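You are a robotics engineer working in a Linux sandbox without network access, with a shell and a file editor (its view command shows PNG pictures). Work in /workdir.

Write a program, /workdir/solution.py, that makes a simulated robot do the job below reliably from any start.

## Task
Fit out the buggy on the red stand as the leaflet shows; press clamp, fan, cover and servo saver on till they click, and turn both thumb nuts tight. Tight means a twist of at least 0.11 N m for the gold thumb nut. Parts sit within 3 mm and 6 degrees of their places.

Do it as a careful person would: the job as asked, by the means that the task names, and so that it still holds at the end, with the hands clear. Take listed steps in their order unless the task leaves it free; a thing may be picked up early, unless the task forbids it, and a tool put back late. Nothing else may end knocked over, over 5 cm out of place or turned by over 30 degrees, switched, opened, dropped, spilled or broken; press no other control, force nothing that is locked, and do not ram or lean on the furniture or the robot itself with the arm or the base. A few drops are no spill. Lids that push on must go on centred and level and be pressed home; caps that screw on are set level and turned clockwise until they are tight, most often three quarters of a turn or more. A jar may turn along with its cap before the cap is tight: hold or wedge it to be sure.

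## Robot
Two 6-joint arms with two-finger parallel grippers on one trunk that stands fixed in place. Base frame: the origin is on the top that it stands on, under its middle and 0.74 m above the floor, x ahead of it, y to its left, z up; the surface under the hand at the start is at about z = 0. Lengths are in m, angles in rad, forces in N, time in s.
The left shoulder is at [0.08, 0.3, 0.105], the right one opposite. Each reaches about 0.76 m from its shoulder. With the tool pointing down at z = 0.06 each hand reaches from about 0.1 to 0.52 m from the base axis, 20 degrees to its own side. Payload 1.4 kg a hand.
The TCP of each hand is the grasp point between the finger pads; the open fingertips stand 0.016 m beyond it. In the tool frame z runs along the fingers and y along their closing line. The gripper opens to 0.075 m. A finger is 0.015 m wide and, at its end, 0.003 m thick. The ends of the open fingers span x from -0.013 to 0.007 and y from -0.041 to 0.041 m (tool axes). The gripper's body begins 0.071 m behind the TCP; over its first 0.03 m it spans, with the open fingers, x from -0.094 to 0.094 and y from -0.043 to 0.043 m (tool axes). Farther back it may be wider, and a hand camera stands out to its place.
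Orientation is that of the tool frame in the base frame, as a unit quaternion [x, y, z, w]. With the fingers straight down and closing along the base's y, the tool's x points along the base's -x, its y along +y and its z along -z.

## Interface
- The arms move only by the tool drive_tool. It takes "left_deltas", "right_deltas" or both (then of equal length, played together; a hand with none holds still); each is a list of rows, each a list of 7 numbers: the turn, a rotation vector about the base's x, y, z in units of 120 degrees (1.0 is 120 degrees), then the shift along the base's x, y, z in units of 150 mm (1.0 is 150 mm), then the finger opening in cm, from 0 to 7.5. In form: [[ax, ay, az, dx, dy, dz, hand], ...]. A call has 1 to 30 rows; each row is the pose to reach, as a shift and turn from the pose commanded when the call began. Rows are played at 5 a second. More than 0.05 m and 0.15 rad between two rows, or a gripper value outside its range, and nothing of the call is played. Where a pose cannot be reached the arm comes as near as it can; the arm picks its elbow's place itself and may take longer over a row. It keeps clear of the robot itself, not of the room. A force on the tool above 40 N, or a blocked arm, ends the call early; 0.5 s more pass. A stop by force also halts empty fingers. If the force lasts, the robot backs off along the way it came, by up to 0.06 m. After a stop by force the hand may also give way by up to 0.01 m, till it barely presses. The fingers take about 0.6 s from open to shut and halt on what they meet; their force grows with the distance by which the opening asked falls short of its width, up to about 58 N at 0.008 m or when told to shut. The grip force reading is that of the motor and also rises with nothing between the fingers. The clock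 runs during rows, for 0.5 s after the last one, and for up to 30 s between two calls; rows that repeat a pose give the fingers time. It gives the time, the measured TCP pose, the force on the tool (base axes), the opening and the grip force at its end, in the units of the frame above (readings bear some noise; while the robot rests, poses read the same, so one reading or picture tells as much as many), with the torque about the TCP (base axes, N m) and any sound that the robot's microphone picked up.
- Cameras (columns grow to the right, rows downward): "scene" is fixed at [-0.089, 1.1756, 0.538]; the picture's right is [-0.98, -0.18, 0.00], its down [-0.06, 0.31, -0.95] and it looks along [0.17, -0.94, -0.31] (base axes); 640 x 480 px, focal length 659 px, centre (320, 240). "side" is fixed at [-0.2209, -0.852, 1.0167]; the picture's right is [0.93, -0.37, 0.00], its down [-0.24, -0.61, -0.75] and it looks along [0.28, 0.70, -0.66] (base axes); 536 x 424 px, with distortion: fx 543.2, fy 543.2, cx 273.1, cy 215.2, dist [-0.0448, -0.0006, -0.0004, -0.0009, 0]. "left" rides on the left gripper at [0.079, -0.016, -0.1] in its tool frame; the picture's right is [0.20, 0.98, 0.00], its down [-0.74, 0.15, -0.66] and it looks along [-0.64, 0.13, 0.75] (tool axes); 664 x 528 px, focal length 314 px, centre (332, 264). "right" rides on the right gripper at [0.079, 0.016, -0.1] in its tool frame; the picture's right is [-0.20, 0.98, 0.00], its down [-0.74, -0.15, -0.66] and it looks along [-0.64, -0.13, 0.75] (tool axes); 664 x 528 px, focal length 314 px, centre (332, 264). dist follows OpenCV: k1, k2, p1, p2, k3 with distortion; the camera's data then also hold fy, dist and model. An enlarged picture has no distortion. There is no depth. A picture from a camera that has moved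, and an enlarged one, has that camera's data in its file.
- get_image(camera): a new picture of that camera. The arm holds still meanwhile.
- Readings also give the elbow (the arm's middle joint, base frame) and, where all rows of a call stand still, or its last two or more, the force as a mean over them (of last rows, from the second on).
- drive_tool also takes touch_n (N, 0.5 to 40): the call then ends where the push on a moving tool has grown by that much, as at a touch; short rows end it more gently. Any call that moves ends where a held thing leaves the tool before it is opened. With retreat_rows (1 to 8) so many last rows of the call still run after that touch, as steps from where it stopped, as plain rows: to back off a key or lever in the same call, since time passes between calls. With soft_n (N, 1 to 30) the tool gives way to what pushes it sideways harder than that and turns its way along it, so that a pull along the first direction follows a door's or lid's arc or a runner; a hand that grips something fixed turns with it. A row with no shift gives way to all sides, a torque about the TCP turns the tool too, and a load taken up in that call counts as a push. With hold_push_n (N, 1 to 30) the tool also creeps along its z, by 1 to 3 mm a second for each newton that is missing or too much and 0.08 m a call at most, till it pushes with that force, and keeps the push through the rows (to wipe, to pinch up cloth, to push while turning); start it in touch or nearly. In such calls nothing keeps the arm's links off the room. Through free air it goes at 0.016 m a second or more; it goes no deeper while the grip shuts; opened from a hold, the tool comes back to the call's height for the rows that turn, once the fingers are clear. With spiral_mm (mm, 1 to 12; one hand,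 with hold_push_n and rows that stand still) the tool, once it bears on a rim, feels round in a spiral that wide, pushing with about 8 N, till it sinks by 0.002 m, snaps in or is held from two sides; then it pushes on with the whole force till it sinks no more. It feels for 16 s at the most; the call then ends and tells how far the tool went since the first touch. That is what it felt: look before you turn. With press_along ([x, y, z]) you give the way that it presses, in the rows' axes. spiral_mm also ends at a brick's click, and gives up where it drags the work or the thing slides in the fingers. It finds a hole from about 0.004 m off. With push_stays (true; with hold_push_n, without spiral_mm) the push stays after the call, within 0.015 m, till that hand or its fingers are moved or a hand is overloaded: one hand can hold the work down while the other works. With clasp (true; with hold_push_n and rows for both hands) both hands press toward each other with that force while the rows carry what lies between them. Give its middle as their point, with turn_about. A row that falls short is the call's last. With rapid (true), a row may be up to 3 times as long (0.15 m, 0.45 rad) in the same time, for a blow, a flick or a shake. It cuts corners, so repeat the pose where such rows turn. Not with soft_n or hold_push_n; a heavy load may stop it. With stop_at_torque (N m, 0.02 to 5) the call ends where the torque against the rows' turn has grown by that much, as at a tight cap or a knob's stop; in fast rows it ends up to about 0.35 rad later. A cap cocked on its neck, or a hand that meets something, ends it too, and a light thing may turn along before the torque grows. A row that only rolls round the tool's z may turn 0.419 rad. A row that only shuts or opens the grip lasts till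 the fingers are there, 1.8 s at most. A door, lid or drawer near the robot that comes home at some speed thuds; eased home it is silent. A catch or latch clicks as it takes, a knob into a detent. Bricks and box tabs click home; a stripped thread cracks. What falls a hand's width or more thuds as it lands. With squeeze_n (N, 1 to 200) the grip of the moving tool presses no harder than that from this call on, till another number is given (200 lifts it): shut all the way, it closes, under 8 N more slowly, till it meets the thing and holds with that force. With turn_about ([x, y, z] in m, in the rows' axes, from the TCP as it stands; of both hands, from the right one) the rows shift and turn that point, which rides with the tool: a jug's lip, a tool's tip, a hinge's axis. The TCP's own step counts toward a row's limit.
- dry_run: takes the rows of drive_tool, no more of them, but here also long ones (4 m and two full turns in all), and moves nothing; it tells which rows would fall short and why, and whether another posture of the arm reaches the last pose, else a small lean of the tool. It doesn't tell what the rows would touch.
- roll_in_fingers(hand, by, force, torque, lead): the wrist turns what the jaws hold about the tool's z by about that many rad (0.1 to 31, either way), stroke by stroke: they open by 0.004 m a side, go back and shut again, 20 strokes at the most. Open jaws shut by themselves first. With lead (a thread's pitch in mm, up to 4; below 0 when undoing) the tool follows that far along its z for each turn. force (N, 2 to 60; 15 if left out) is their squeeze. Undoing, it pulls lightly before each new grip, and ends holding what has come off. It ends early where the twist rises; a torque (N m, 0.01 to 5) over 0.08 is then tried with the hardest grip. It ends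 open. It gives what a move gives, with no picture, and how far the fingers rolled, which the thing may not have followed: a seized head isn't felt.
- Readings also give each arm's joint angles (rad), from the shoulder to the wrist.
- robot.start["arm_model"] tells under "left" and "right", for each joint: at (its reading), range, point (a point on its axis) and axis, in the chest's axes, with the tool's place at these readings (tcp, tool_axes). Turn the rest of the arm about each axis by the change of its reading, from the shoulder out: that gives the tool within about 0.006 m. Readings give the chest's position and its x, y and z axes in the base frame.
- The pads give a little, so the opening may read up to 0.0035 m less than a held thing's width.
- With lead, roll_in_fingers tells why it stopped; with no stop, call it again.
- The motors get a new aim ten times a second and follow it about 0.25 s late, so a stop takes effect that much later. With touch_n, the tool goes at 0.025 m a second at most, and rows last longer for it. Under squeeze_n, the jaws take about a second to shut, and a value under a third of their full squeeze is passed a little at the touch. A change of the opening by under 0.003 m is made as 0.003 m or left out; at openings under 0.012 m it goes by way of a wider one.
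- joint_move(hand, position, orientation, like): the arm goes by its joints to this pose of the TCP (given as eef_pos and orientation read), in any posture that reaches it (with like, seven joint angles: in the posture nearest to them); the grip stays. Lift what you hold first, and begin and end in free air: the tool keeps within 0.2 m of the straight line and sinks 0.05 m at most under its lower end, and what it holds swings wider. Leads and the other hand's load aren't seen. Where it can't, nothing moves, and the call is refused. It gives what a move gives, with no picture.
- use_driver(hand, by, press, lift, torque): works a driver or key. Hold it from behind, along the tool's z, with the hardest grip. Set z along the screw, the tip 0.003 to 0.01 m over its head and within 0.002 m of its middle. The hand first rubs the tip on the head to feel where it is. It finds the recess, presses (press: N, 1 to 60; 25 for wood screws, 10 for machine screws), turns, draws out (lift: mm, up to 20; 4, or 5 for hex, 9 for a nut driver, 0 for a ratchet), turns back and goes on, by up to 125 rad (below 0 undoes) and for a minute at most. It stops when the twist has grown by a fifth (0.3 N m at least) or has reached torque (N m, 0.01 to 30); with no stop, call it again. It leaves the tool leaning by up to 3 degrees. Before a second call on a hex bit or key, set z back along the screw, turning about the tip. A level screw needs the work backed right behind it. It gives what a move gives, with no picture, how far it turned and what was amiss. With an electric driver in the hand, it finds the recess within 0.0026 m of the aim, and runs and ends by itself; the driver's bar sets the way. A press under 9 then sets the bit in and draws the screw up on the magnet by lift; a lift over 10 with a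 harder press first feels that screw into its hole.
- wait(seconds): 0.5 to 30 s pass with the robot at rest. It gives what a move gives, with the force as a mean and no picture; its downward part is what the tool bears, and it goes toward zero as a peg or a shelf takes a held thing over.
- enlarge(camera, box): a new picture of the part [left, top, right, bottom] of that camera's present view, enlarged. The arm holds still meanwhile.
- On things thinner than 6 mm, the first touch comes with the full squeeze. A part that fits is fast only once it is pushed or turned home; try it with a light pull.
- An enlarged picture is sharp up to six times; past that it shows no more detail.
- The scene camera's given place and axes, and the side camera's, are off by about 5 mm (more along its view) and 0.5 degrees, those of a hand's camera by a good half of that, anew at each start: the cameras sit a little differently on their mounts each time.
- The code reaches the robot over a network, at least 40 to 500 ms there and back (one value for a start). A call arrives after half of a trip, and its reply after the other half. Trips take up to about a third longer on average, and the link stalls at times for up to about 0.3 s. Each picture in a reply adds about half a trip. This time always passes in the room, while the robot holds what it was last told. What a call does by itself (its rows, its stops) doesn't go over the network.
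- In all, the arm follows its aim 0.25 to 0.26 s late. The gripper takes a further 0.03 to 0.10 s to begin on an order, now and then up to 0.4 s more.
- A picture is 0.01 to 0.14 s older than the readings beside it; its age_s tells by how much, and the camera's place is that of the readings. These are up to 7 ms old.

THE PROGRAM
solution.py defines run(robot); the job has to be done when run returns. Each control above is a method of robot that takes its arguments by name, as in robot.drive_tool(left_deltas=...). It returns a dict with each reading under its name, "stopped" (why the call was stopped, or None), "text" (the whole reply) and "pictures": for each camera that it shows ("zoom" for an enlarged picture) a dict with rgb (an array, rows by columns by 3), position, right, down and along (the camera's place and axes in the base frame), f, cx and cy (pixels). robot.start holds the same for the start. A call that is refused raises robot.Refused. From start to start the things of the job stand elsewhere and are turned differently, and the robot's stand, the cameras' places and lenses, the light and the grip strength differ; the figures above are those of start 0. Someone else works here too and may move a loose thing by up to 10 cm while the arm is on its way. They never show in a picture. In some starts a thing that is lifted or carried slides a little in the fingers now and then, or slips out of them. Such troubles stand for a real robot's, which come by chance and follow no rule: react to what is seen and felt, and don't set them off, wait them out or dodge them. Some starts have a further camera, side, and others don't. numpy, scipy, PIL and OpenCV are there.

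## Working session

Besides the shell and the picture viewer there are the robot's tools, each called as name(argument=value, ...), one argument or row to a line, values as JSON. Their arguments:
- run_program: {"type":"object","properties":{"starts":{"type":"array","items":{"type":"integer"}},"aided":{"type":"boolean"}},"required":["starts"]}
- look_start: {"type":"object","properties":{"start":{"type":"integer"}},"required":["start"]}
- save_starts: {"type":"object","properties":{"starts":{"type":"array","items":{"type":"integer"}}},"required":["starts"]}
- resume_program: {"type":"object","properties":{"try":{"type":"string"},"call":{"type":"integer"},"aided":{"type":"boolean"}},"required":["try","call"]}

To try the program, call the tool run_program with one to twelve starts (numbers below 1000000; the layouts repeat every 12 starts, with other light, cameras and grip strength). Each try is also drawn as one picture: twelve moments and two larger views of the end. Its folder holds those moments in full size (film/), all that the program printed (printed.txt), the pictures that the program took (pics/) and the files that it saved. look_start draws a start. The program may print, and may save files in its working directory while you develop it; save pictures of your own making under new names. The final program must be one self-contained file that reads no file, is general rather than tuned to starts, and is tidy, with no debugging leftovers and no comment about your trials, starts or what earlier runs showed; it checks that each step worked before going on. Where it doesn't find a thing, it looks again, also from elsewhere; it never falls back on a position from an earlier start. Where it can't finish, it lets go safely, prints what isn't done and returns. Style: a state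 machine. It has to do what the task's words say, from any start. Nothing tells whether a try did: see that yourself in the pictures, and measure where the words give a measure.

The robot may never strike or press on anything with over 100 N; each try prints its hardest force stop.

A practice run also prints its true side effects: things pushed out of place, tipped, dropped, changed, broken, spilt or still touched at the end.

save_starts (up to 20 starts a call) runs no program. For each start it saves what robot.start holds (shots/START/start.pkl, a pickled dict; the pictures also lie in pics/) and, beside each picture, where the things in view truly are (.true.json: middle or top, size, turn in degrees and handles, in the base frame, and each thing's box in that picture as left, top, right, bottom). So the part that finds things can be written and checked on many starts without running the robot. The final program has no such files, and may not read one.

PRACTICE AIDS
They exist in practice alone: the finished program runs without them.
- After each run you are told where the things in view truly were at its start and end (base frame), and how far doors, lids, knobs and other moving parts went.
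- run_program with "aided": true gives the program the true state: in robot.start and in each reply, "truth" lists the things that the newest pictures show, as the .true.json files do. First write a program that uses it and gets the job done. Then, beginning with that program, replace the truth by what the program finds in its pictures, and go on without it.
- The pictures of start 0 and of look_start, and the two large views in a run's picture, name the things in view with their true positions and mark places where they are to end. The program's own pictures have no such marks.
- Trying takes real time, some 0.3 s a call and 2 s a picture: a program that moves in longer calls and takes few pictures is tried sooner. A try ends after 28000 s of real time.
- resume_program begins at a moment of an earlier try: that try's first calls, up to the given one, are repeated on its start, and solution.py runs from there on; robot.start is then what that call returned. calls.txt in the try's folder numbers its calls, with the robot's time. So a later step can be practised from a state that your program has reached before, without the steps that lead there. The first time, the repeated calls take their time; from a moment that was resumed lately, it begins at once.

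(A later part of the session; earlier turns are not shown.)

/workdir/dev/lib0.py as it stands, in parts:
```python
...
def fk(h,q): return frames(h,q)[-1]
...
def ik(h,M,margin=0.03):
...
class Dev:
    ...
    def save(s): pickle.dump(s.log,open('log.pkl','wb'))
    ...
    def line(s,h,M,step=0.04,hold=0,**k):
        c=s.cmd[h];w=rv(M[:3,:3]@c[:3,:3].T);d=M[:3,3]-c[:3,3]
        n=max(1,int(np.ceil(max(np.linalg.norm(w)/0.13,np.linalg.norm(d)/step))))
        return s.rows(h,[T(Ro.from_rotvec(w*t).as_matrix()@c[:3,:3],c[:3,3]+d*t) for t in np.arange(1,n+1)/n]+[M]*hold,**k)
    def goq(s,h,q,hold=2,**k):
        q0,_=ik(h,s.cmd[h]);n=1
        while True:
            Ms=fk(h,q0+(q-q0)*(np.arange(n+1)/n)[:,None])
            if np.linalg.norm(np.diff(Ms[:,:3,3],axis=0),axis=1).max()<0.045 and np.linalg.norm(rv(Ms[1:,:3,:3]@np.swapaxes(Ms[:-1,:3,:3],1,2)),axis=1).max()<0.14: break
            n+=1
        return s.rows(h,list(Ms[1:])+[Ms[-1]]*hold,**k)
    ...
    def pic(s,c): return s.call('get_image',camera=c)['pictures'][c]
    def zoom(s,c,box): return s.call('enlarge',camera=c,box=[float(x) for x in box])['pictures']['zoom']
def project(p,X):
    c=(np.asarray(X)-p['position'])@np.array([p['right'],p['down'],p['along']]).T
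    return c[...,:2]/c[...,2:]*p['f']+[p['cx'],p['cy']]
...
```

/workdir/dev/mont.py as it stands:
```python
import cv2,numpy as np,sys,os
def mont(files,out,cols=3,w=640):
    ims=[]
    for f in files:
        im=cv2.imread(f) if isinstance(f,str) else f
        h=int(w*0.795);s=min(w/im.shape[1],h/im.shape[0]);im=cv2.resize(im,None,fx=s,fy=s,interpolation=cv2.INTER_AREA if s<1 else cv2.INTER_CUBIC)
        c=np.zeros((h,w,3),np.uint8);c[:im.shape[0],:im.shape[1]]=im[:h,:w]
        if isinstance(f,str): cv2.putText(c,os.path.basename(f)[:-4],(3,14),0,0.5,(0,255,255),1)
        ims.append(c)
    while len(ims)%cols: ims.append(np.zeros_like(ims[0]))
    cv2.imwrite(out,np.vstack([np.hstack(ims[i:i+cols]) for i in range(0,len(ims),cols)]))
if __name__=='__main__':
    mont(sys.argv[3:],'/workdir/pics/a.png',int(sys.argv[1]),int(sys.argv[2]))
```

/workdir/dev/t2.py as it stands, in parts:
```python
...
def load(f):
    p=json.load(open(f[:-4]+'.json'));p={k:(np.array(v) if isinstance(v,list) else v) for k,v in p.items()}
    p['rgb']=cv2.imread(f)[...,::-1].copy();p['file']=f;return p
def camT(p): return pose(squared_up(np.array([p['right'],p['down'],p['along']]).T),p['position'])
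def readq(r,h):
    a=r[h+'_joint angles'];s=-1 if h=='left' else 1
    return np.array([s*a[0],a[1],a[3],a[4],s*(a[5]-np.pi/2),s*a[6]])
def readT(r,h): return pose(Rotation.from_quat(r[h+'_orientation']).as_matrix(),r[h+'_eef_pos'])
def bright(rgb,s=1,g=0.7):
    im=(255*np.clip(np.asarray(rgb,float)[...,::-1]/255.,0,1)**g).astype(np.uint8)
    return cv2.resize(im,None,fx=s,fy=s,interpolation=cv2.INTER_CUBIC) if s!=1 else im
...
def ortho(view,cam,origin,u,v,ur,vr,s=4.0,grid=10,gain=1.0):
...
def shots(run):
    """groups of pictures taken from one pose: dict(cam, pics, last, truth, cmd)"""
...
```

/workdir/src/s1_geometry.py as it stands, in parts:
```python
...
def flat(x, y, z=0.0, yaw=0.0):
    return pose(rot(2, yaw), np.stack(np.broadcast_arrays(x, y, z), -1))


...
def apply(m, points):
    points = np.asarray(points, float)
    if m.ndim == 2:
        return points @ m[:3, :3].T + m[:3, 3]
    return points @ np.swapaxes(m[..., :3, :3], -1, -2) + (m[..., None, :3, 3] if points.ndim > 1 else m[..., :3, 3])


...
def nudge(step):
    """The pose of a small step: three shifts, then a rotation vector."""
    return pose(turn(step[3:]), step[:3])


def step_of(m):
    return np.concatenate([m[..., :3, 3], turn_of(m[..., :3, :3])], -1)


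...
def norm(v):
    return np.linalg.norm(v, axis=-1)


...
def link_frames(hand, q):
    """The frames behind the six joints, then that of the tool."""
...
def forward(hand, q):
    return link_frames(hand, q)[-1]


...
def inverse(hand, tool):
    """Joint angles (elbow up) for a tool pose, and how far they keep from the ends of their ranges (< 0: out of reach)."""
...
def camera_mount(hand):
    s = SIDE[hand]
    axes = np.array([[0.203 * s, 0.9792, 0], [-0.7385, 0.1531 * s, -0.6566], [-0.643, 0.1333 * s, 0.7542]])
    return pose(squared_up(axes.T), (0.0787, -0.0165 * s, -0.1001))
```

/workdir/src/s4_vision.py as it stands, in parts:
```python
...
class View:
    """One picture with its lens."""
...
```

View /workdir/pics/a.png

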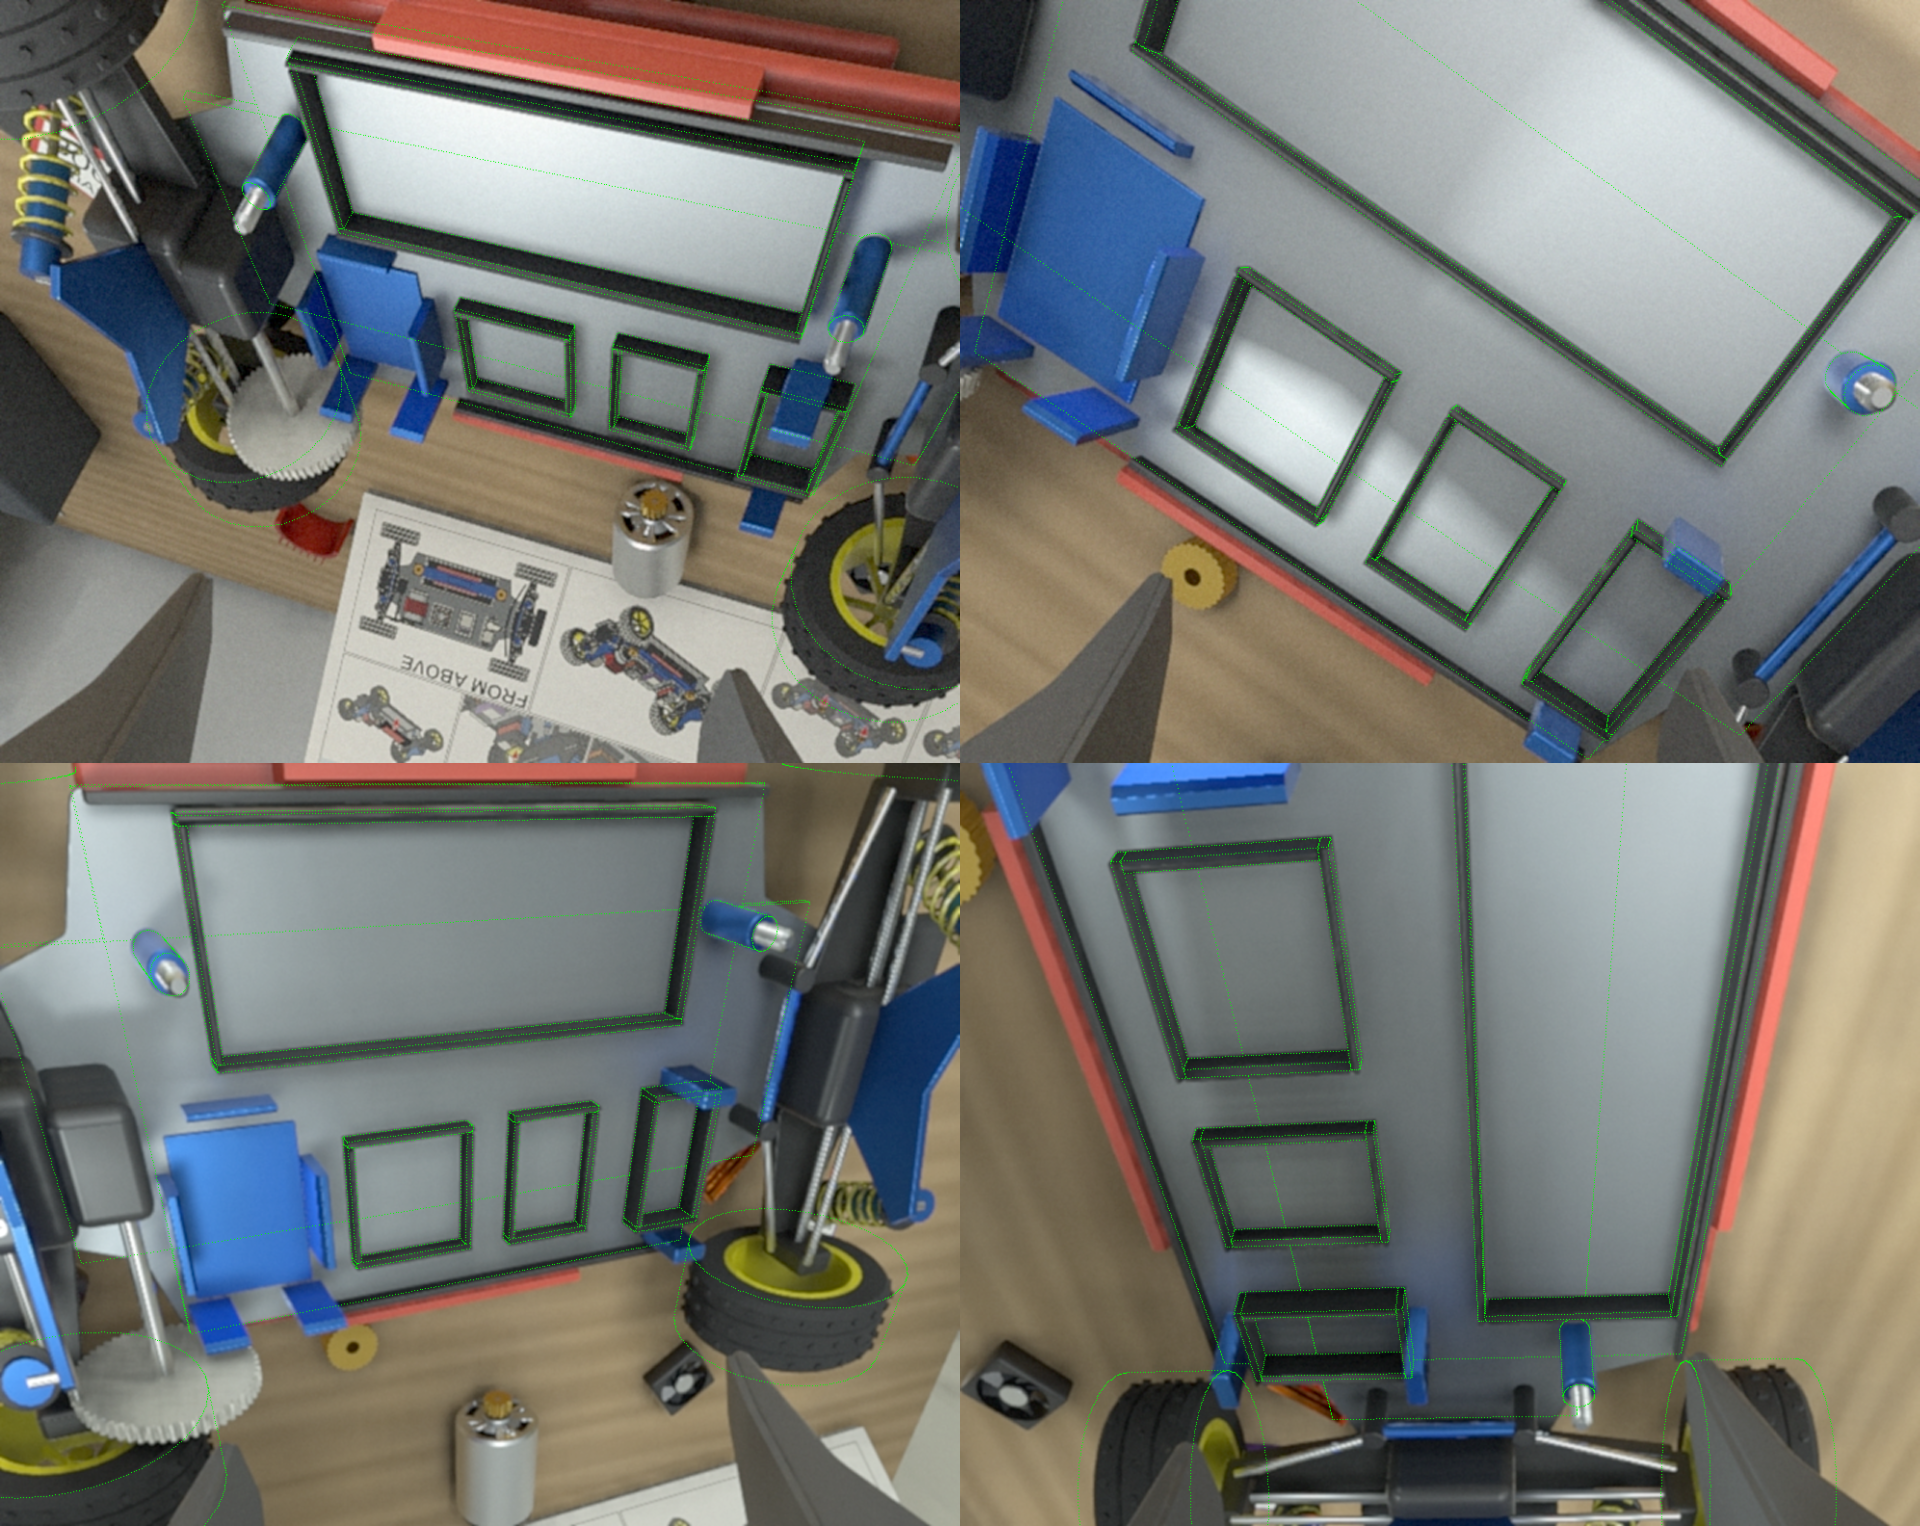

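```bash
cd /workdir; cat > dev/e1.py <<'EOF'
from t2 import *
MASS=[(0.12,(0,0,0)),(1.24,(0,0,.132)),(.85,(-.054,0,.122)),(.46,(0,0,.055)),(.35,(0,0,0.0)),(.55,(0.005,0,.07))]
def grav(h,q):
    F=link_frames(h,q);com=[apply(F[i],np.array(MASS[i][1])) for i in range(6)]
    return np.array([sum(np.cross(com[k]-F[i][:3,3],[0,0,-9.81*MASS[k][0]])@F[i][:3,JOINT_AXES[i]] for k in range(i,6)) for i in range(6)])
if __name__=='__main__':
    P,W=pickle.load(open('dev/c4.pkl','rb'));W=dict(W);B=flat(.32,.045)
    np.set_printoptions(precision=1,suppress=True,linewidth=190,formatter={'float':lambda x:f'{x:6.1f}'})
    for s in shots('runs/004_start3'):
        if s['n'] not in W: continue
        h=s['cam'];q=readq(s['last'],h);qt,_=inverse(h,B@inv(W[s['n']])@inv(camera_mount(h)));qc,_=inverse(h,s['cmd'][h])
        print(h[0],(qt-q)*1000,'g',grav(h,q),'lag',(qc-q)*1000)
EOF
python3 dev/e1.py
```

```text
l [  -5.6 -108.6  127.4 -131.4   -7.4    0.2] g [   0.0    5.0    4.4    0.0   -0.2    0.0] lag [   1.5    9.9    5.7    6.4   10.9  -10.5]
l [ -15.6  -71.9   86.6 -112.7   -8.8  -14.0] g [   0.0    5.0    4.4    0.2   -0.1    0.0] lag [  -6.1    3.6  -10.4   -4.0   -9.6    8.9]
l [ -43.0  -32.6   33.4  -76.7  -16.1  -41.5] g [   0.0    4.7    4.4    0.3    0.1    0.0] lag [  -5.2    6.1  -21.8   17.4  -15.4  -11.4]
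l [ -47.0  -29.1   10.8  -58.5  -21.6  -35.8] g [   0.0    1.7    4.9    0.7    0.0    0.0] lag [  -1.9   -4.9    5.0   -2.0  -18.8    6.2]
l [ -29.6  -86.8   92.0 -105.8  -17.1  -24.0] g [   0.0    4.3    4.4    0.2   -0.1    0.0] lag [   2.7    6.5   -9.8    9.8   11.8   -8.8]
l [ -17.9  -97.5  150.0 -162.0  -11.2  -15.2] g [   0.0    7.6    4.3   -0.1   -0.1    0.0] lag [   4.4   11.8  -13.6  -11.6   11.6   11.6]
l [ -36.5  -46.8   64.7 -108.5  -19.5  -33.1] g [   0.0    6.5    4.7    0.3    0.0    0.0] lag [  -4.5  -13.9    2.9   -7.0  -10.2    5.7]
r [  24.3  -32.9   44.9  -41.3   46.0   84.2] g [   0.0    7.1    4.4    0.3    0.1   -0.0] lag [  -1.6   18.5  -20.5   11.1  -12.9    3.2]
r [  30.4  -20.5   24.5  -27.2   54.7   91.3] g [   0.0    6.9    4.3    0.3    0.1    0.0] lag [   3.7  -12.3   -7.3    6.6    4.6   -5.0]
r [  26.7  -44.6   54.8  -51.9   45.3   87.3] g [   0.0    7.1    4.4    0.1    0.2   -0.0] lag [  -2.7    6.5    3.5    0.4   -5.8    7.7]
r [  23.1  -36.4   50.4  -46.8   39.3   86.7] g [   0.0    6.8    4.4    0.3    0.1   -0.0] lag [   4.4  -11.9  -11.8    1.9    9.5   -6.7]
r [  48.1  -34.3   52.1  -44.1   57.1  101.9] g [   0.0    6.6    4.4    0.3   -0.1   -0.0] lag [   2.1   -9.9   -9.7    8.3    7.6    6.6]
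r [  27.6  -11.5   10.4  -17.2   33.3   85.9] g [   0.0    5.2    4.8    0.5   -0.1    0.0] lag [   4.3  -12.0    7.4   -7.7    6.6   -9.7]
r [  28.9  -47.9   60.1  -57.2   42.8   89.0] g [   0.0    6.1    4.4    0.3    0.1   -0.0] lag [  -6.3    7.0   -5.1    1.7   -9.9    7.0]
r [  36.5  -12.6   32.0  -36.9   57.0  103.7] g [   0.0    8.5    4.4    0.1   -0.1    0.0] lag [   5.2   15.2  -16.6    3.3   12.1   -3.4]
r [  33.4  -45.5   81.5  -65.1   46.5   89.1] g [   0.0    8.8    4.4    0.3   -0.0    0.0] lag [  -4.2   10.3  -13.3   -4.7   -9.0    8.7]
r [  37.2  -35.4   64.5  -55.3   58.8   94.5] g [   0.0    8.8    4.4    0.2    0.0    0.0] lag [  -3.6   -8.8    5.1   -1.2   -8.1   -5.8]
r [  27.0  -39.7   36.2  -39.2   42.4   87.4] g [   0.0    3.7    4.3    0.4    0.2   -0.0] lag [  -0.9  -10.6    9.0    4.7   -8.0   14.6]
r [  54.9  -18.3   12.1  -17.5   69.8  109.9] g [   0.0    3.3    4.2    0.6    0.0    0.0] lag [   3.6   -6.9   -9.4    1.9    9.7  -11.1]
r [  30.9  -22.0   22.4  -30.3   42.5   87.4] g [   0.0    2.2    4.4    0.7   -0.0   -0.0] lag [   3.1  -10.4   12.3  -16.3    8.5    6.5]
```

```bash
cd /workdir; cat > dev/e2.py <<'EOF'
from e1 import *
from scipy.optimize import least_squares
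P,W=pickle.load(open('dev/c4.pkl','rb'));W=dict(W);B=flat(.32,.045)
np.set_printoptions(formatter={'float':lambda x:f'{x:6.1f}'},linewidth=190)
for h in HANDS:
    S=[s for s in shots('runs/004_start3') if s['n'] in W and s['cam']==h]
    Q=np.array([readq(s['last'],h) for s in S]);C=np.array([B@inv(W[s['n']]) for s in S]);G=np.array([grav(h,q) for q in Q])
    def res(x,full=False):
        q=Q+x[:6]+G*x[12:18]
        e=step_of(inv(nudge(x[18:24])@forward(h,q)@camera_mount(h)@nudge(x[6:12]))@C)
        if full: return e
        return np.r_[(e/([.001]*3+[.004]*3)).ravel(),x/sd]
    for name,sd in [('off+mount',[.05]*6+[.003]*3+[.005]*3+[1e-6]*12),('+big mount',[.05]*6+[.01]*3+[.1]*3+[1e-6]*12),('+grav',[.05]*6+[.003]*3+[.005]*3+[.01]*6+[1e-6]*6),('+base',[.05]*6+[.003]*3+[.005]*3+[.01]*6+[.003]*3+[.02]*3)]:
        sd=np.array(sd);r=least_squares(res,np.zeros(24),x_scale=sd);e=res(r.x,True)
        print(h,name,'rms',np.sqrt((e**2).mean(0))*1000);print('   ',r.x*1000)
EOF
python3 dev/e2.py
```

```text
left off+mount rms [   5.8    3.4    1.9    7.7   12.2   11.9]
    [ -44.9  -62.0   91.9 -136.6  -23.3  -35.0    3.7    7.7   -2.4    9.6    2.3   -0.3   -0.0   -0.0   -0.0    0.0    0.0    0.0   -0.0   -0.0    0.0    0.0   -0.0    0.0]
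left +big mount rms [   5.7    3.4    1.7    7.8   12.1   12.7]
    [ -47.8  -59.5   96.2 -145.6  -28.6   -5.5    0.7    9.1   -4.5   14.8   23.3  -25.1    0.0   -0.0   -0.0    0.0    0.0    0.0   -0.0   -0.0    0.0    0.0   -0.0    0.0]
left +grav rms [   6.0    3.2    1.5    6.7    9.8   10.3]
    [ -44.2  -63.3  163.0 -142.7  -22.3  -35.3    3.5    7.2   -2.2    9.6    3.0    0.4   -0.0    0.0  -15.9   26.7    4.6    0.3   -0.0   -0.0    0.0    0.0   -0.0    0.0]
left +base rms [   1.3    1.2    0.5    3.2    4.1    2.5]
    [ -63.2  -14.8   22.0 -125.7    4.4    1.2    2.6    1.7    6.6    4.4    1.8    0.2   -0.0   -0.6    0.7    9.7   -1.9    0.0   -5.3    1.2    2.8   20.8    8.2   63.4]
right off+mount rms [   1.4    2.9    2.0    5.6    3.7    4.7]
    [  34.0  -30.2   45.6  -48.2   50.8   90.4   -0.5    2.2   -1.5    8.1    1.4    2.7    0.0    0.0    0.0    0.0    0.0    0.0   -0.0   -0.0   -0.0   -0.0   -0.0   -0.0]
right +big mount rms [   1.4    2.9    2.0    5.5    3.6    4.7]
    [  34.1  -30.3   46.7  -49.3   51.1   34.1    6.4    2.1   -1.9    8.6  -35.4   45.6    0.0    0.0    0.0    0.0    0.0    0.0   -0.0   -0.0   -0.0   -0.0   -0.0   -0.0]
right +grav rms [   1.5    2.5    1.7    5.9    3.3    4.5]
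    [  34.0  -44.5   20.1  -50.1   51.0   90.7   -0.3    2.1   -1.2    7.9    1.3    2.5   -0.0    2.2    5.7    9.3    2.4    0.7   -0.0   -0.0   -0.0   -0.0   -0.0   -0.0]
right +base rms [   0.8    1.4    1.1    4.7    2.3    2.9]
    [  34.8    2.1   -1.7  -25.2   37.2   86.9   -1.0   -0.2    1.6    7.9    0.9    2.4   -0.0    0.3   -1.3    3.0    9.1    0.3   -0.2   -5.0   -2.8   -4.4  -13.8   -9.9]
```

```bash
cd /workdir; cat > dev/e3.py <<'EOF'
from e1 import *
P,W=pickle.load(open('dev/c4.pkl','rb'));W=dict(W);B=flat(.32,.045)
np.set_printoptions(formatter={'float':lambda x:f'{x:6.1f}'},linewidth=190)
for s in shots('runs/004_start3'):
    if s['n'] not in W: continue
    h=s['cam'];q=readq(s['last'],h);Tr=forward(h,q);Tt=B@inv(W[s['n']])@inv(camera_mount(h))
    e=step_of(inv(Tr)@Tt);L=rot(2,-q[0])@Tr[:3,:3]
    print(h[0],np.degrees(q).round().astype(int),'tool',e*1000,'arm-plane',L@e[:3]*1000,L@e[3:]*1000)
EOF
python3 dev/e3.py
```

```text
l [ -6   5  90  83  30 -74] tool [   0.4    6.6    3.8   89.2  -33.3   60.8] arm-plane [  -6.3   -0.7   -4.3] [   7.1 -112.7   -5.1]
l [-22   5  81  83  17 -47] tool [   0.1   -4.6    2.4   62.9  -64.3   28.2] arm-plane [   3.5   -3.7   -0.7] [   4.6  -94.2   -0.5]
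l [-50   2  80  82 -12 -49] tool [   1.2  -16.3   -3.3   62.3  -54.8  -17.7] arm-plane [  11.0  -12.0    4.0] [   1.0  -84.9    0.5]
l [-52 -26 112  60 -11 -36] tool [  -5.5  -15.2   -5.2   55.2  -62.3  -14.5] arm-plane [   9.3   -9.9   10.2] [  -5.1  -84.1   -6.0]
l [-24  -1  86  84  12 -99] tool [   6.4    1.9   -1.3   93.2    5.8   24.1] arm-plane [  -1.3   -6.2    2.5] [   9.7  -95.9   -2.6]
l [-22  26  72  85  18 -41] tool [   0.8   -2.7    8.3   56.7  -81.7   35.1] arm-plane [   0.9   -5.0   -7.2] [  10.1 -104.9   -3.3]
l [-43  15  81  72  -1  -7] tool [  -9.1  -12.5    1.7    2.6  -92.0   -0.6] arm-plane [  10.6  -11.3    0.6] [   8.0  -91.7    0.7]
r [ 35  22  60  83 -21  21] tool [   2.0    4.2    2.6   28.3  -34.0   52.4] arm-plane [  -0.1    5.3   -0.8] [ -23.0   -1.7  -64.6]
r [ 43  21  60  84 -19 -51] tool [  -2.6    5.0    0.2   40.8   25.6   56.5] arm-plane [  -2.6    4.9    0.9] [ -28.2    3.4  -68.6]
r [ 25  22  68  84 -29  73] tool [   3.5   -0.1    4.1  -13.8  -46.8   44.6] arm-plane [  -0.9    4.9   -2.1] [ -35.4   -1.8  -55.8]
r [ 39  19  63  83 -12  61] tool [   2.8    3.4    1.8   -9.9  -42.3   58.4] arm-plane [   1.8    4.4   -0.5] [ -16.1  -16.1  -69.1]
r [60 17 64 83 14 70] tool [   8.1    6.7   -2.5  -23.0  -52.4   64.5] arm-plane [   3.3   10.2    1.0] [ -24.8  -54.0  -62.5]
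r [69  3 87 65 24 39] tool [  -0.3    7.9   -3.6   -1.9  -34.5   70.9] arm-plane [   4.3    6.9    3.0] [   3.9  -54.2  -57.2]
r [ 41  14  69  84  -9 112] tool [   3.2    0.1   -0.5  -51.9  -15.7   55.0] arm-plane [   1.0    2.8    1.2] [ -19.7  -33.0  -67.0]
r [ 72  34  59  84  16 -76] tool [  -7.3    1.3   -3.6   42.0   44.4   74.1] arm-plane [   0.4    8.1    1.5] [ -49.4  -49.1  -66.2]
r [54 37 47 83  6 14] tool [   1.4   10.4    0.3   27.4  -42.5   60.4] arm-plane [   1.5   10.3   -1.0] [ -23.2  -40.2  -63.6]
r [ 54  37  48  84  -8 -46] tool [  -5.4    7.5    1.5   52.1   19.2   55.5] arm-plane [  -1.6    9.2   -0.6] [ -37.3  -16.6  -67.0]
r [ 24  -5  81  83 -26  93] tool [   2.0   -0.4    0.7  -31.3  -29.1   46.5] arm-plane [  -0.4    2.1    0.2] [  -9.4   -5.8  -62.2]
r [ 51  -7  77  83  -5 -70] tool [  -5.4    4.2   -3.7   36.6   32.5   60.0] arm-plane [  -3.9    6.1    2.9] [ -10.2  -17.5  -74.7]
r [ 57 -18  91  73   2  12] tool [  -1.5    5.0   -0.3   16.2  -36.6   64.0] arm-plane [   2.0    4.6    1.5] [  15.8  -35.0  -65.0]
```

```bash
cd /workdir; cat > solution.py <<'EOF'
import sys; sys.path.insert(0,'/workdir/dev')
from lib0 import *
def zoom_at(d,c,X,half):
    p=d.robot.start['pictures'][c];u=project(p,X);r=half*p['f']/np.linalg.norm(X-p['position']);H,W=p['rgb'].shape[:2]
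    rx,ry=r,r*H/W
    x=np.clip(u[0],rx,W-rx);y=np.clip(u[1],ry,H-ry)
    return d.zoom(c,[x-rx,y-ry,x+rx,y+ry])
def run(robot):
    d=Dev(robot)
    try:
        c=None
        for t in robot.start['truth']:
            if t['name']=='front right buggy wheel': c=np.array(t['centre'])-[0.087,0.13,0]
        if c is None: c=np.array([0.32,0.295,0.062])
        d.goq('right',np.array([-0.6,-0.3,1.4,1.3,0,0]))
        yaw=ik('left',d.cmd['left'])[0][0]
        d.goq('left',np.array([yaw,-0.3,1.4,1.3,0,0]))
        d.goq('left',np.array([1.5,-0.3,1.4,1.3,0,0]))
        for cam in ['scene','side']:
            if cam not in robot.start['pictures']: continue
            zoom_at(d,cam,c,0.2)
            for y in(-0.1,0.1): zoom_at(d,cam,c+[0,y,0],0.115)
        if c[1]>0.25:
            for roll,grip in[(0,7.5),(np.pi/2,7.5),(np.pi/2,0),(-np.pi/2,3)]:
                q=np.array([1.45,0.35,1.2,1.45,0,roll]);d.goq('left',q,grip=grip,hold=5)
                zoom_at(d,'scene',fk('left',q)[:3,3]+[0,0,0.1],0.18)
                d.pic('left');d.zoom('left',[166,120,498,384])
    finally: d.save()
EOF
```

```text
(no output)
```

run_program(
  starts=[1,10,8],
  aided=true,
)

```text
start 1: the program ran to its end; ended at 25 s after 25 calls; force stops 0; side effects: none; picture: runs/005_start1/film.png
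truly, at the start (base frame, m): silver buggy motor middle [0.455, 0.148, 0.018], turned -167.0 degrees; orange speed controller middle [0.244, 0.513, 0.012], turned -131.0 degrees; purple receiver middle [0.397, 0.503, 0.008], turned -142.0 degrees; red banded servo middle [0.103, 0.458, 0.021], turned 74.0 degrees; long stick pack middle [0.174, 0.192, 0.012], turned 21.0 degrees; blue battery strap middle [0.19, -0.003, 0.007], turned 2.0 degrees; red finned motor clamp middle [0.338, 0.099, 0.013], turned 31.0 degrees; black cooling fan middle [0.428, 0.413, 0.006], turned -154.0 degrees; clear receiver cover middle [0.351, 0.564, 0.01], turned -74.0 degrees; white servo saver middle [0.207, 0.367, 0.006], turned 165.0 degrees; gold thumb nut middle [0.128, 0.082, 0.006], turned -42.0 degrees; gold thumb nut middle [0.178, 0.471, 0.006], turned 115.0 degrees; brown spares carton left top flap middle [0.414, -0.285, 0.008], turned to 0.0 degrees (shut 90.0, open 0.0); brown spares carton front top flap middle [0.418, -0.315, 0.002], turned to 0.0 degrees (shut 90.0, open 0.0); brown spares carton left wall middle [0.332, -0.285, 0.008], turned to 2.0 degrees (shut 90.0, open 0.0); boxed bearings middle [0.392, -0.148, 0.012], turned -90.0 degrees
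truly, at the end (base frame, m): silver buggy motor middle [0.455, 0.148, 0.018], turned -167.0 degrees; orange speed controller middle [0.244, 0.513, 0.012], turned -131.0 degrees; purple receiver middle [0.397, 0.503, 0.008], turned -142.0 degrees; red banded servo middle [0.103, 0.458, 0.021], turned 74.0 degrees; long stick pack middle [0.174, 0.192, 0.012], turned 21.0 degrees; blue battery strap middle [0.19, -0.003, 0.007], turned 2.0 degrees; red finned motor clamp middle [0.338, 0.099, 0.013], turned 31.0 degrees; black cooling fan middle [0.428, 0.413, 0.006], turned -154.0 degrees; clear receiver cover middle [0.351, 0.564, 0.01], turned -74.0 degrees; white servo saver middle [0.207, 0.367, 0.006], turned 165.0 degrees; gold thumb nut middle [0.128, 0.082, 0.006], turned -42.0 degrees; gold thumb nut middle [0.178, 0.471, 0.006], turned 115.0 degrees; brown spares carton back bottom flap middle [0.246, -0.455, 0.011], turned to 0.0 degrees (shut 90.0, open 0.0); brown spares carton back wall middle [0.332, -0.455, 0.011], turned to 178.0 degrees (shut 90.0, open 0.0); front left buggy wheel middle [0.233, 0.425, 0.062], turned to -0.0 degrees (shut 0.0, open 360.0); brown spares carton back top flap middle [0.418, -0.455, 0.011], turned to 0.0 degrees (shut 90.0, open 0.0)
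truly, parts that move: brown spares carton left top flap turns from 90 (shut) to 0 (open) degrees: 0 at the start, 0 to 0 on the way, 0 at the end; brown spares carton front top flap turns from 90 (shut) to 0 (open) degrees: 0 at the start, 0 to 0 on the way, 0 at the end; brown spares carton left wall turns from 90 (shut) to 0 (open) degrees: 2 at the start, 2 to 2 on the way, 2 at the end; front left buggy wheel turns from 0 (shut) to 360 (open) degrees: -0 at the start, -0 to -0 on the way, -0 at the end; brown spares carton back bottom flap turns from 90 (shut) to 0 (open) degrees: 0 at the start, 0 to 0 on the way, 0 at the end; brown spares carton back wall turns from 90 (shut) to 0 (open) degrees: 178 at the start, 178 to 178 on the way, 178 at the end; front right buggy wheel turns from 0 (shut) to 360 (open) degrees: -0 at the start, -0 to -0 on the way, -0 at the end; brown spares carton back top flap turns from 90 (shut) to 0 (open) degrees: 0 at the start, 0 to 0 on the way, 0 at the end

start 10: the program ran to its end; ended at 9 s after 9 calls; force stops 0; side effects: none; picture: runs/005_start10/film.png
truly, at the start (base frame, m): silver buggy motor middle [0.412, -0.019, 0.018], turned 138.0 degrees; orange speed controller middle [0.307, 0.222, 0.012], turned 135.0 degrees; purple receiver middle [0.121, 0.122, 0.008], turned 110.0 degrees; red banded servo middle [0.146, 0.234, 0.021], turned -151.0 degrees; long stick pack middle [0.186, -0.159, 0.012], turned -15.0 degrees; blue battery strap middle [0.191, -0.226, 0.007], turned 1.0 degrees; red finned motor clamp middle [0.39, -0.151, 0.013], turned 117.0 degrees; black cooling fan middle [0.352, 0.289, 0.006], turned 177.0 degrees; clear receiver cover middle [0.116, -0.006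, 0.01], turned -91.0 degrees; white servo saver middle [0.178, 0.024, 0.006], turned -27.0 degrees; gold thumb nut middle [0.298, 0.284, 0.006], turned 53.0 degrees; gold thumb nut middle [0.364, -0.3, 0.006], turned 135.0 degrees; club address label middle [0.45, -0.358, 0.075], turned -90.0 degrees; label feeder middle [0.476, -0.358, 0.038], turned -90.0 degrees; front right buggy wheel middle [0.357, 0.175, 0.062], turned to -0.0 degrees (shut 0.0, open 360.0); boxed shocks middle [0.292, -0.32, 0.011], turned -90.0 degrees
truly, at the end (base frame, m): silver buggy motor middle [0.412, -0.019, 0.018], turned 138.0 degrees; orange speed controller middle [0.307, 0.222, 0.012], turned 135.0 degrees; purple receiver middle [0.121, 0.122, 0.008], turned 110.0 degrees; red banded servo middle [0.146, 0.234, 0.021], turned -151.0 degrees; long stick pack middle [0.186, -0.159, 0.012], turned -15.0 degrees; blue battery strap middle [0.191, -0.226, 0.007], turned 1.0 degrees; red finned motor clamp middle [0.39, -0.151, 0.013], turned 117.0 degrees; black cooling fan middle [0.352, 0.289, 0.006], turned 177.0 degrees; clear receiver cover middle [0.116, -0.006, 0.01], turned -91.0 degrees; white servo saver middle [0.178, 0.024, 0.006], turned -27.0 degrees; gold thumb nut middle [0.298, 0.284, 0.006], turned 53.0 degrees; gold thumb nut middle [0.364, -0.3, 0.006], turned 135.0 degrees; boxed pinions middle [0.275, -0.398, 0.01], turned -90.0 degrees; club address label middle [0.45, -0.358, 0.075], turned -90.0 degrees; boxed bearings middle [0.342, -0.398, 0.012], turned -90.0 degrees; boxed servo middle [0.192, -0.398, 0.013], turned -90.0 degrees
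truly, parts that move: front right buggy wheel turns from 0 (shut) to 360 (open) degrees: -0 at the start, -0 to -0 on the way, -0 at the end; front left buggy wheel turns from 0 (shut) to 360 (open) degrees: -0 at the start, -0 to -0 on the way, -0 at the end

start 8: the program ran to its end; ended at 13 s after 9 calls; force stops 0; side effects: none; picture: runs/005_start8/film.png
truly, at the start (base frame, m): silver buggy motor middle [0.438, -0.06, 0.018], turned 67.0 degrees; orange speed controller middle [0.424, 0.298, 0.012], turned 41.0 degrees; purple receiver middle [0.434, 0.372, 0.008], turned -144.0 degrees; red banded servo middle [0.464, 0.083, 0.021], turned 83.0 degrees; long stick pack middle [0.34, -0.095, 0.012], turned -70.0 degrees; blue battery strap middle [0.187, -0.148, 0.007], turned -19.0 degrees; red finned motor clamp middle [0.529, -0.171, 0.013], turned -120.0 degrees; black cooling fan middle [0.119, 0.233, 0.006], turned -172.0 degrees; clear receiver cover middle [0.177, -0.053, 0.01], turned 113.0 degrees; white servo saver middle [0.434, 0.227, 0.006], turned -6.0 degrees; gold thumb nut middle [0.225, 0.103, 0.006], turned -11.0 degrees; gold thumb nut middle [0.327, -0.193, 0.006], turned -87.0 degrees; front right buggy wheel middle [0.407, 0.225, 0.062], turned to -0.0 degrees (shut 0.0, open 360.0); club address label middle [0.5, -0.308, 0.075], turned -90.0 degrees; boxed bearings middle [0.392, -0.348, 0.012], turned -90.0 degrees; boxed shocks middle [0.342, -0.27, 0.011], turned -90.0 degrees
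truly, at the end (base frame, m): silver buggy motor middle [0.438, -0.06, 0.018], turned 67.0 degrees; orange speed controller middle [0.424, 0.298, 0.012], turned 41.0 degrees; purple receiver middle [0.434, 0.372, 0.008], turned -144.0 degrees; red banded servo middle [0.464, 0.083, 0.021], turned 83.0 degrees; long stick pack middle [0.34, -0.095, 0.012], turned -70.0 degrees; blue battery strap middle [0.187, -0.148, 0.007], turned -19.0 degrees; red finned motor clamp middle [0.529, -0.171, 0.013], turned -120.0 degrees; black cooling fan middle [0.119, 0.233, 0.006], turned -172.0 degrees; clear receiver cover middle [0.177, -0.053, 0.01], turned 113.0 degrees; white servo saver middle [0.434, 0.227, 0.006], turned -6.0 degrees; gold thumb nut middle [0.225, 0.103, 0.006], turned -11.0 degrees; gold thumb nut middle [0.327, -0.193, 0.006], turned -87.0 degrees; brown spares carton left bottom flap middle [0.25, -0.485, 0.008], turned to 0.0 degrees (shut 90.0, open 0.0); brown spares carton left wall middle [0.332, -0.485, 0.008], turned to 2.0 degrees (shut 90.0, open 0.0); boxed servo middle [0.242, -0.348, 0.013], turned -90.0 degrees; brown spares carton front bottom flap middle [0.246, -0.515, 0.002], turned to 0.0 degrees (shut 90.0, open 0.0)
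truly, parts that move: front right buggy wheel turns from 0 (shut) to 360 (open) degrees: -0 at the start, -0 to -0 on the way, -0 at the end; front left buggy wheel turns from 0 (shut) to 360 (open) degrees: -0 at the start, -0 to -0 on the way, -0 at the end; brown spares carton left bottom flap turns from 90 (shut) to 0 (open) degrees: 0 at the start, 0 to 0 on the way, 0 at the end; brown spares carton left wall turns from 90 (shut) to 0 (open) degrees: 2 at the start, 2 to 2 on the way, 2 at the end; brown spares carton front bottom flap turns from 90 (shut) to 0 (open) degrees: 0 at the start, 0 to 0 on the way, 0 at the end
```

```bash
cd /workdir; ls runs/005_start1/pics | grep png | xargs; python3 - <<'EOF'
from dev.t2 import *
S=[s for s in shots('runs/005_start1') if s['cam']=='scene'][1:]
ims=[]
for s in S:
    v=View(s['pics'][0]);T=readT(s['last'],'left');cam=inv(T)@camT(s['pics'][0])
    print(cam[:3,3],s['last']['left_opening'])
    k=np.argmax(np.abs(cam[:2,3]))
    ims.append(ortho(v,cam,[0,0,0],np.eye(3)[1-k],[0,0,-1],(-130,130),(-30,270),3,gain=2.2))
cv2.imwrite('pics/a.png',np.vstack([np.hstack(ims[:2]),np.hstack(ims[2:])]))
EOF
```

```text
000_left.png 000_right.png 000_scene.png 000_side.png 005_zoom.png 006_zoom.png 007_zoom.png 008_zoom.png 009_zoom.png 010_zoom.png 013_zoom.png 014_left.png 015_zoom.png 017_zoom.png 018_left.png 019_zoom.png 022_zoom.png 023_left.png 024_zoom.png 027_zoom.png 028_left.png 029_zoom.png
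[-0.4874  0.0432 -0.1107] 0.075
[-0.0018  0.4429 -0.1103] 0.075
[-0.0017  0.4424 -0.1094] 0.0
[-0.0934 -0.4419 -0.112 ] 0.03
```

View /workdir/pics/a.png

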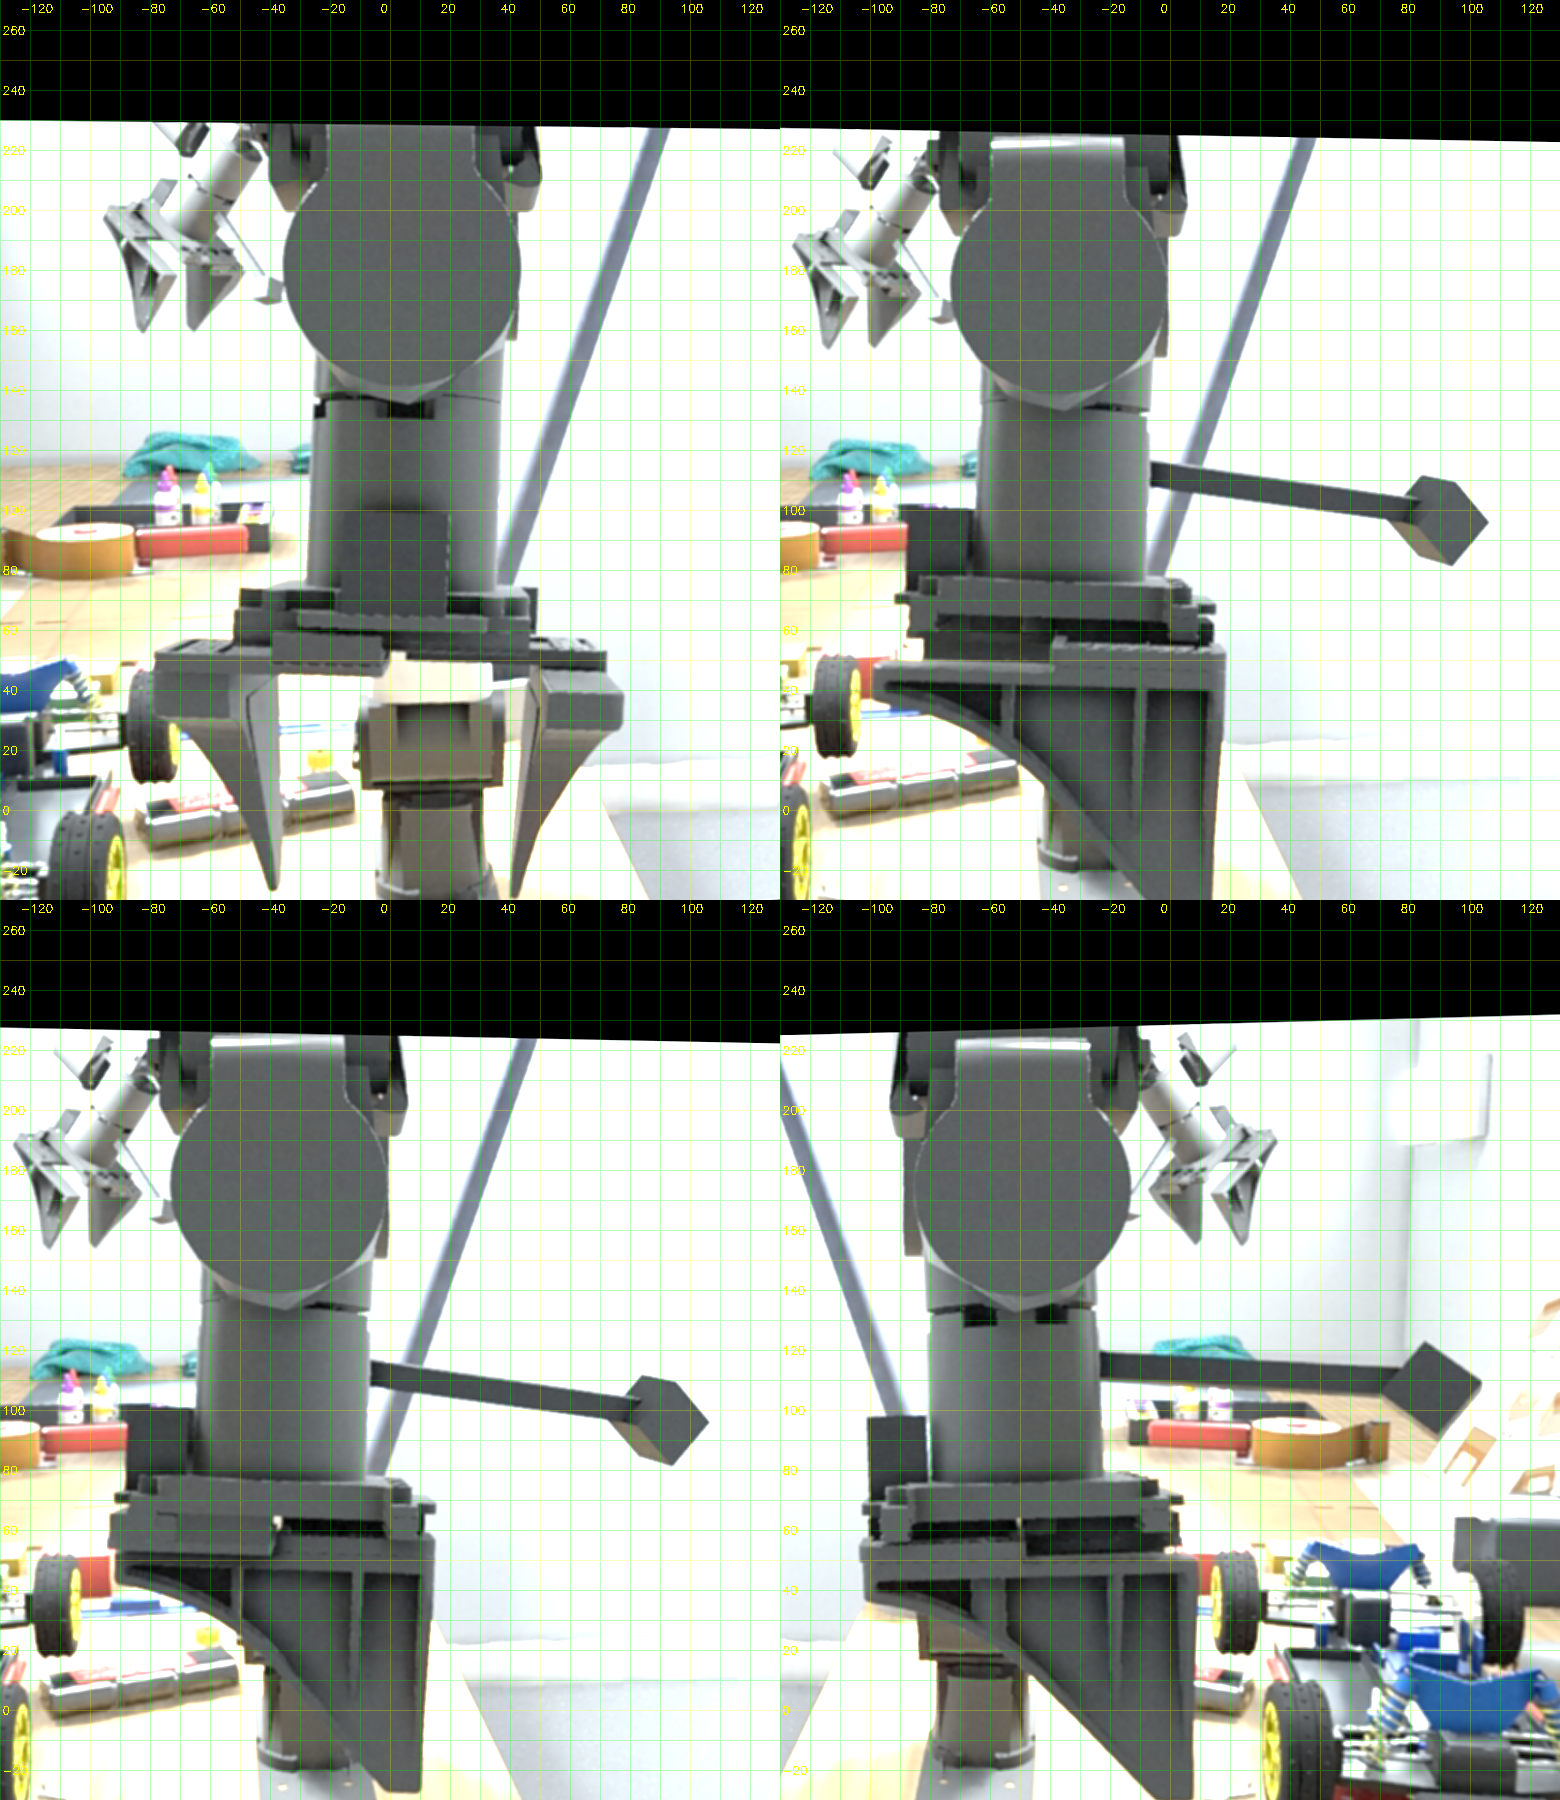

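```bash
cd /workdir; python3 - <<'EOF'
from dev.t2 import *
R='runs/005_start1/pics/'
ims=[]
for f in ['018_left','023_left','019_zoom','029_zoom']:
    im=bright(load(R+f+'.png')['rgb'],1.4,0.55)
    for x in range(0,664,50): cv2.putText(im,str(x),(int(x*1.4),12),0,.35,(0,255,255));cv2.line(im,(int(x*1.4),0),(int(x*1.4),8),(0,255,255))
    for y in range(0,528,50): cv2.putText(im,str(y),(10,int(y*1.4)+4),0,.35,(0,255,255));cv2.line(im,(0,int(y*1.4)),(8,int(y*1.4)),(0,255,255))
    ims.append(im)
cv2.imwrite('pics/a.png',np.vstack([np.hstack(ims[:2]),np.hstack(ims[2:])]))
EOF
```

```text
(no output)
```

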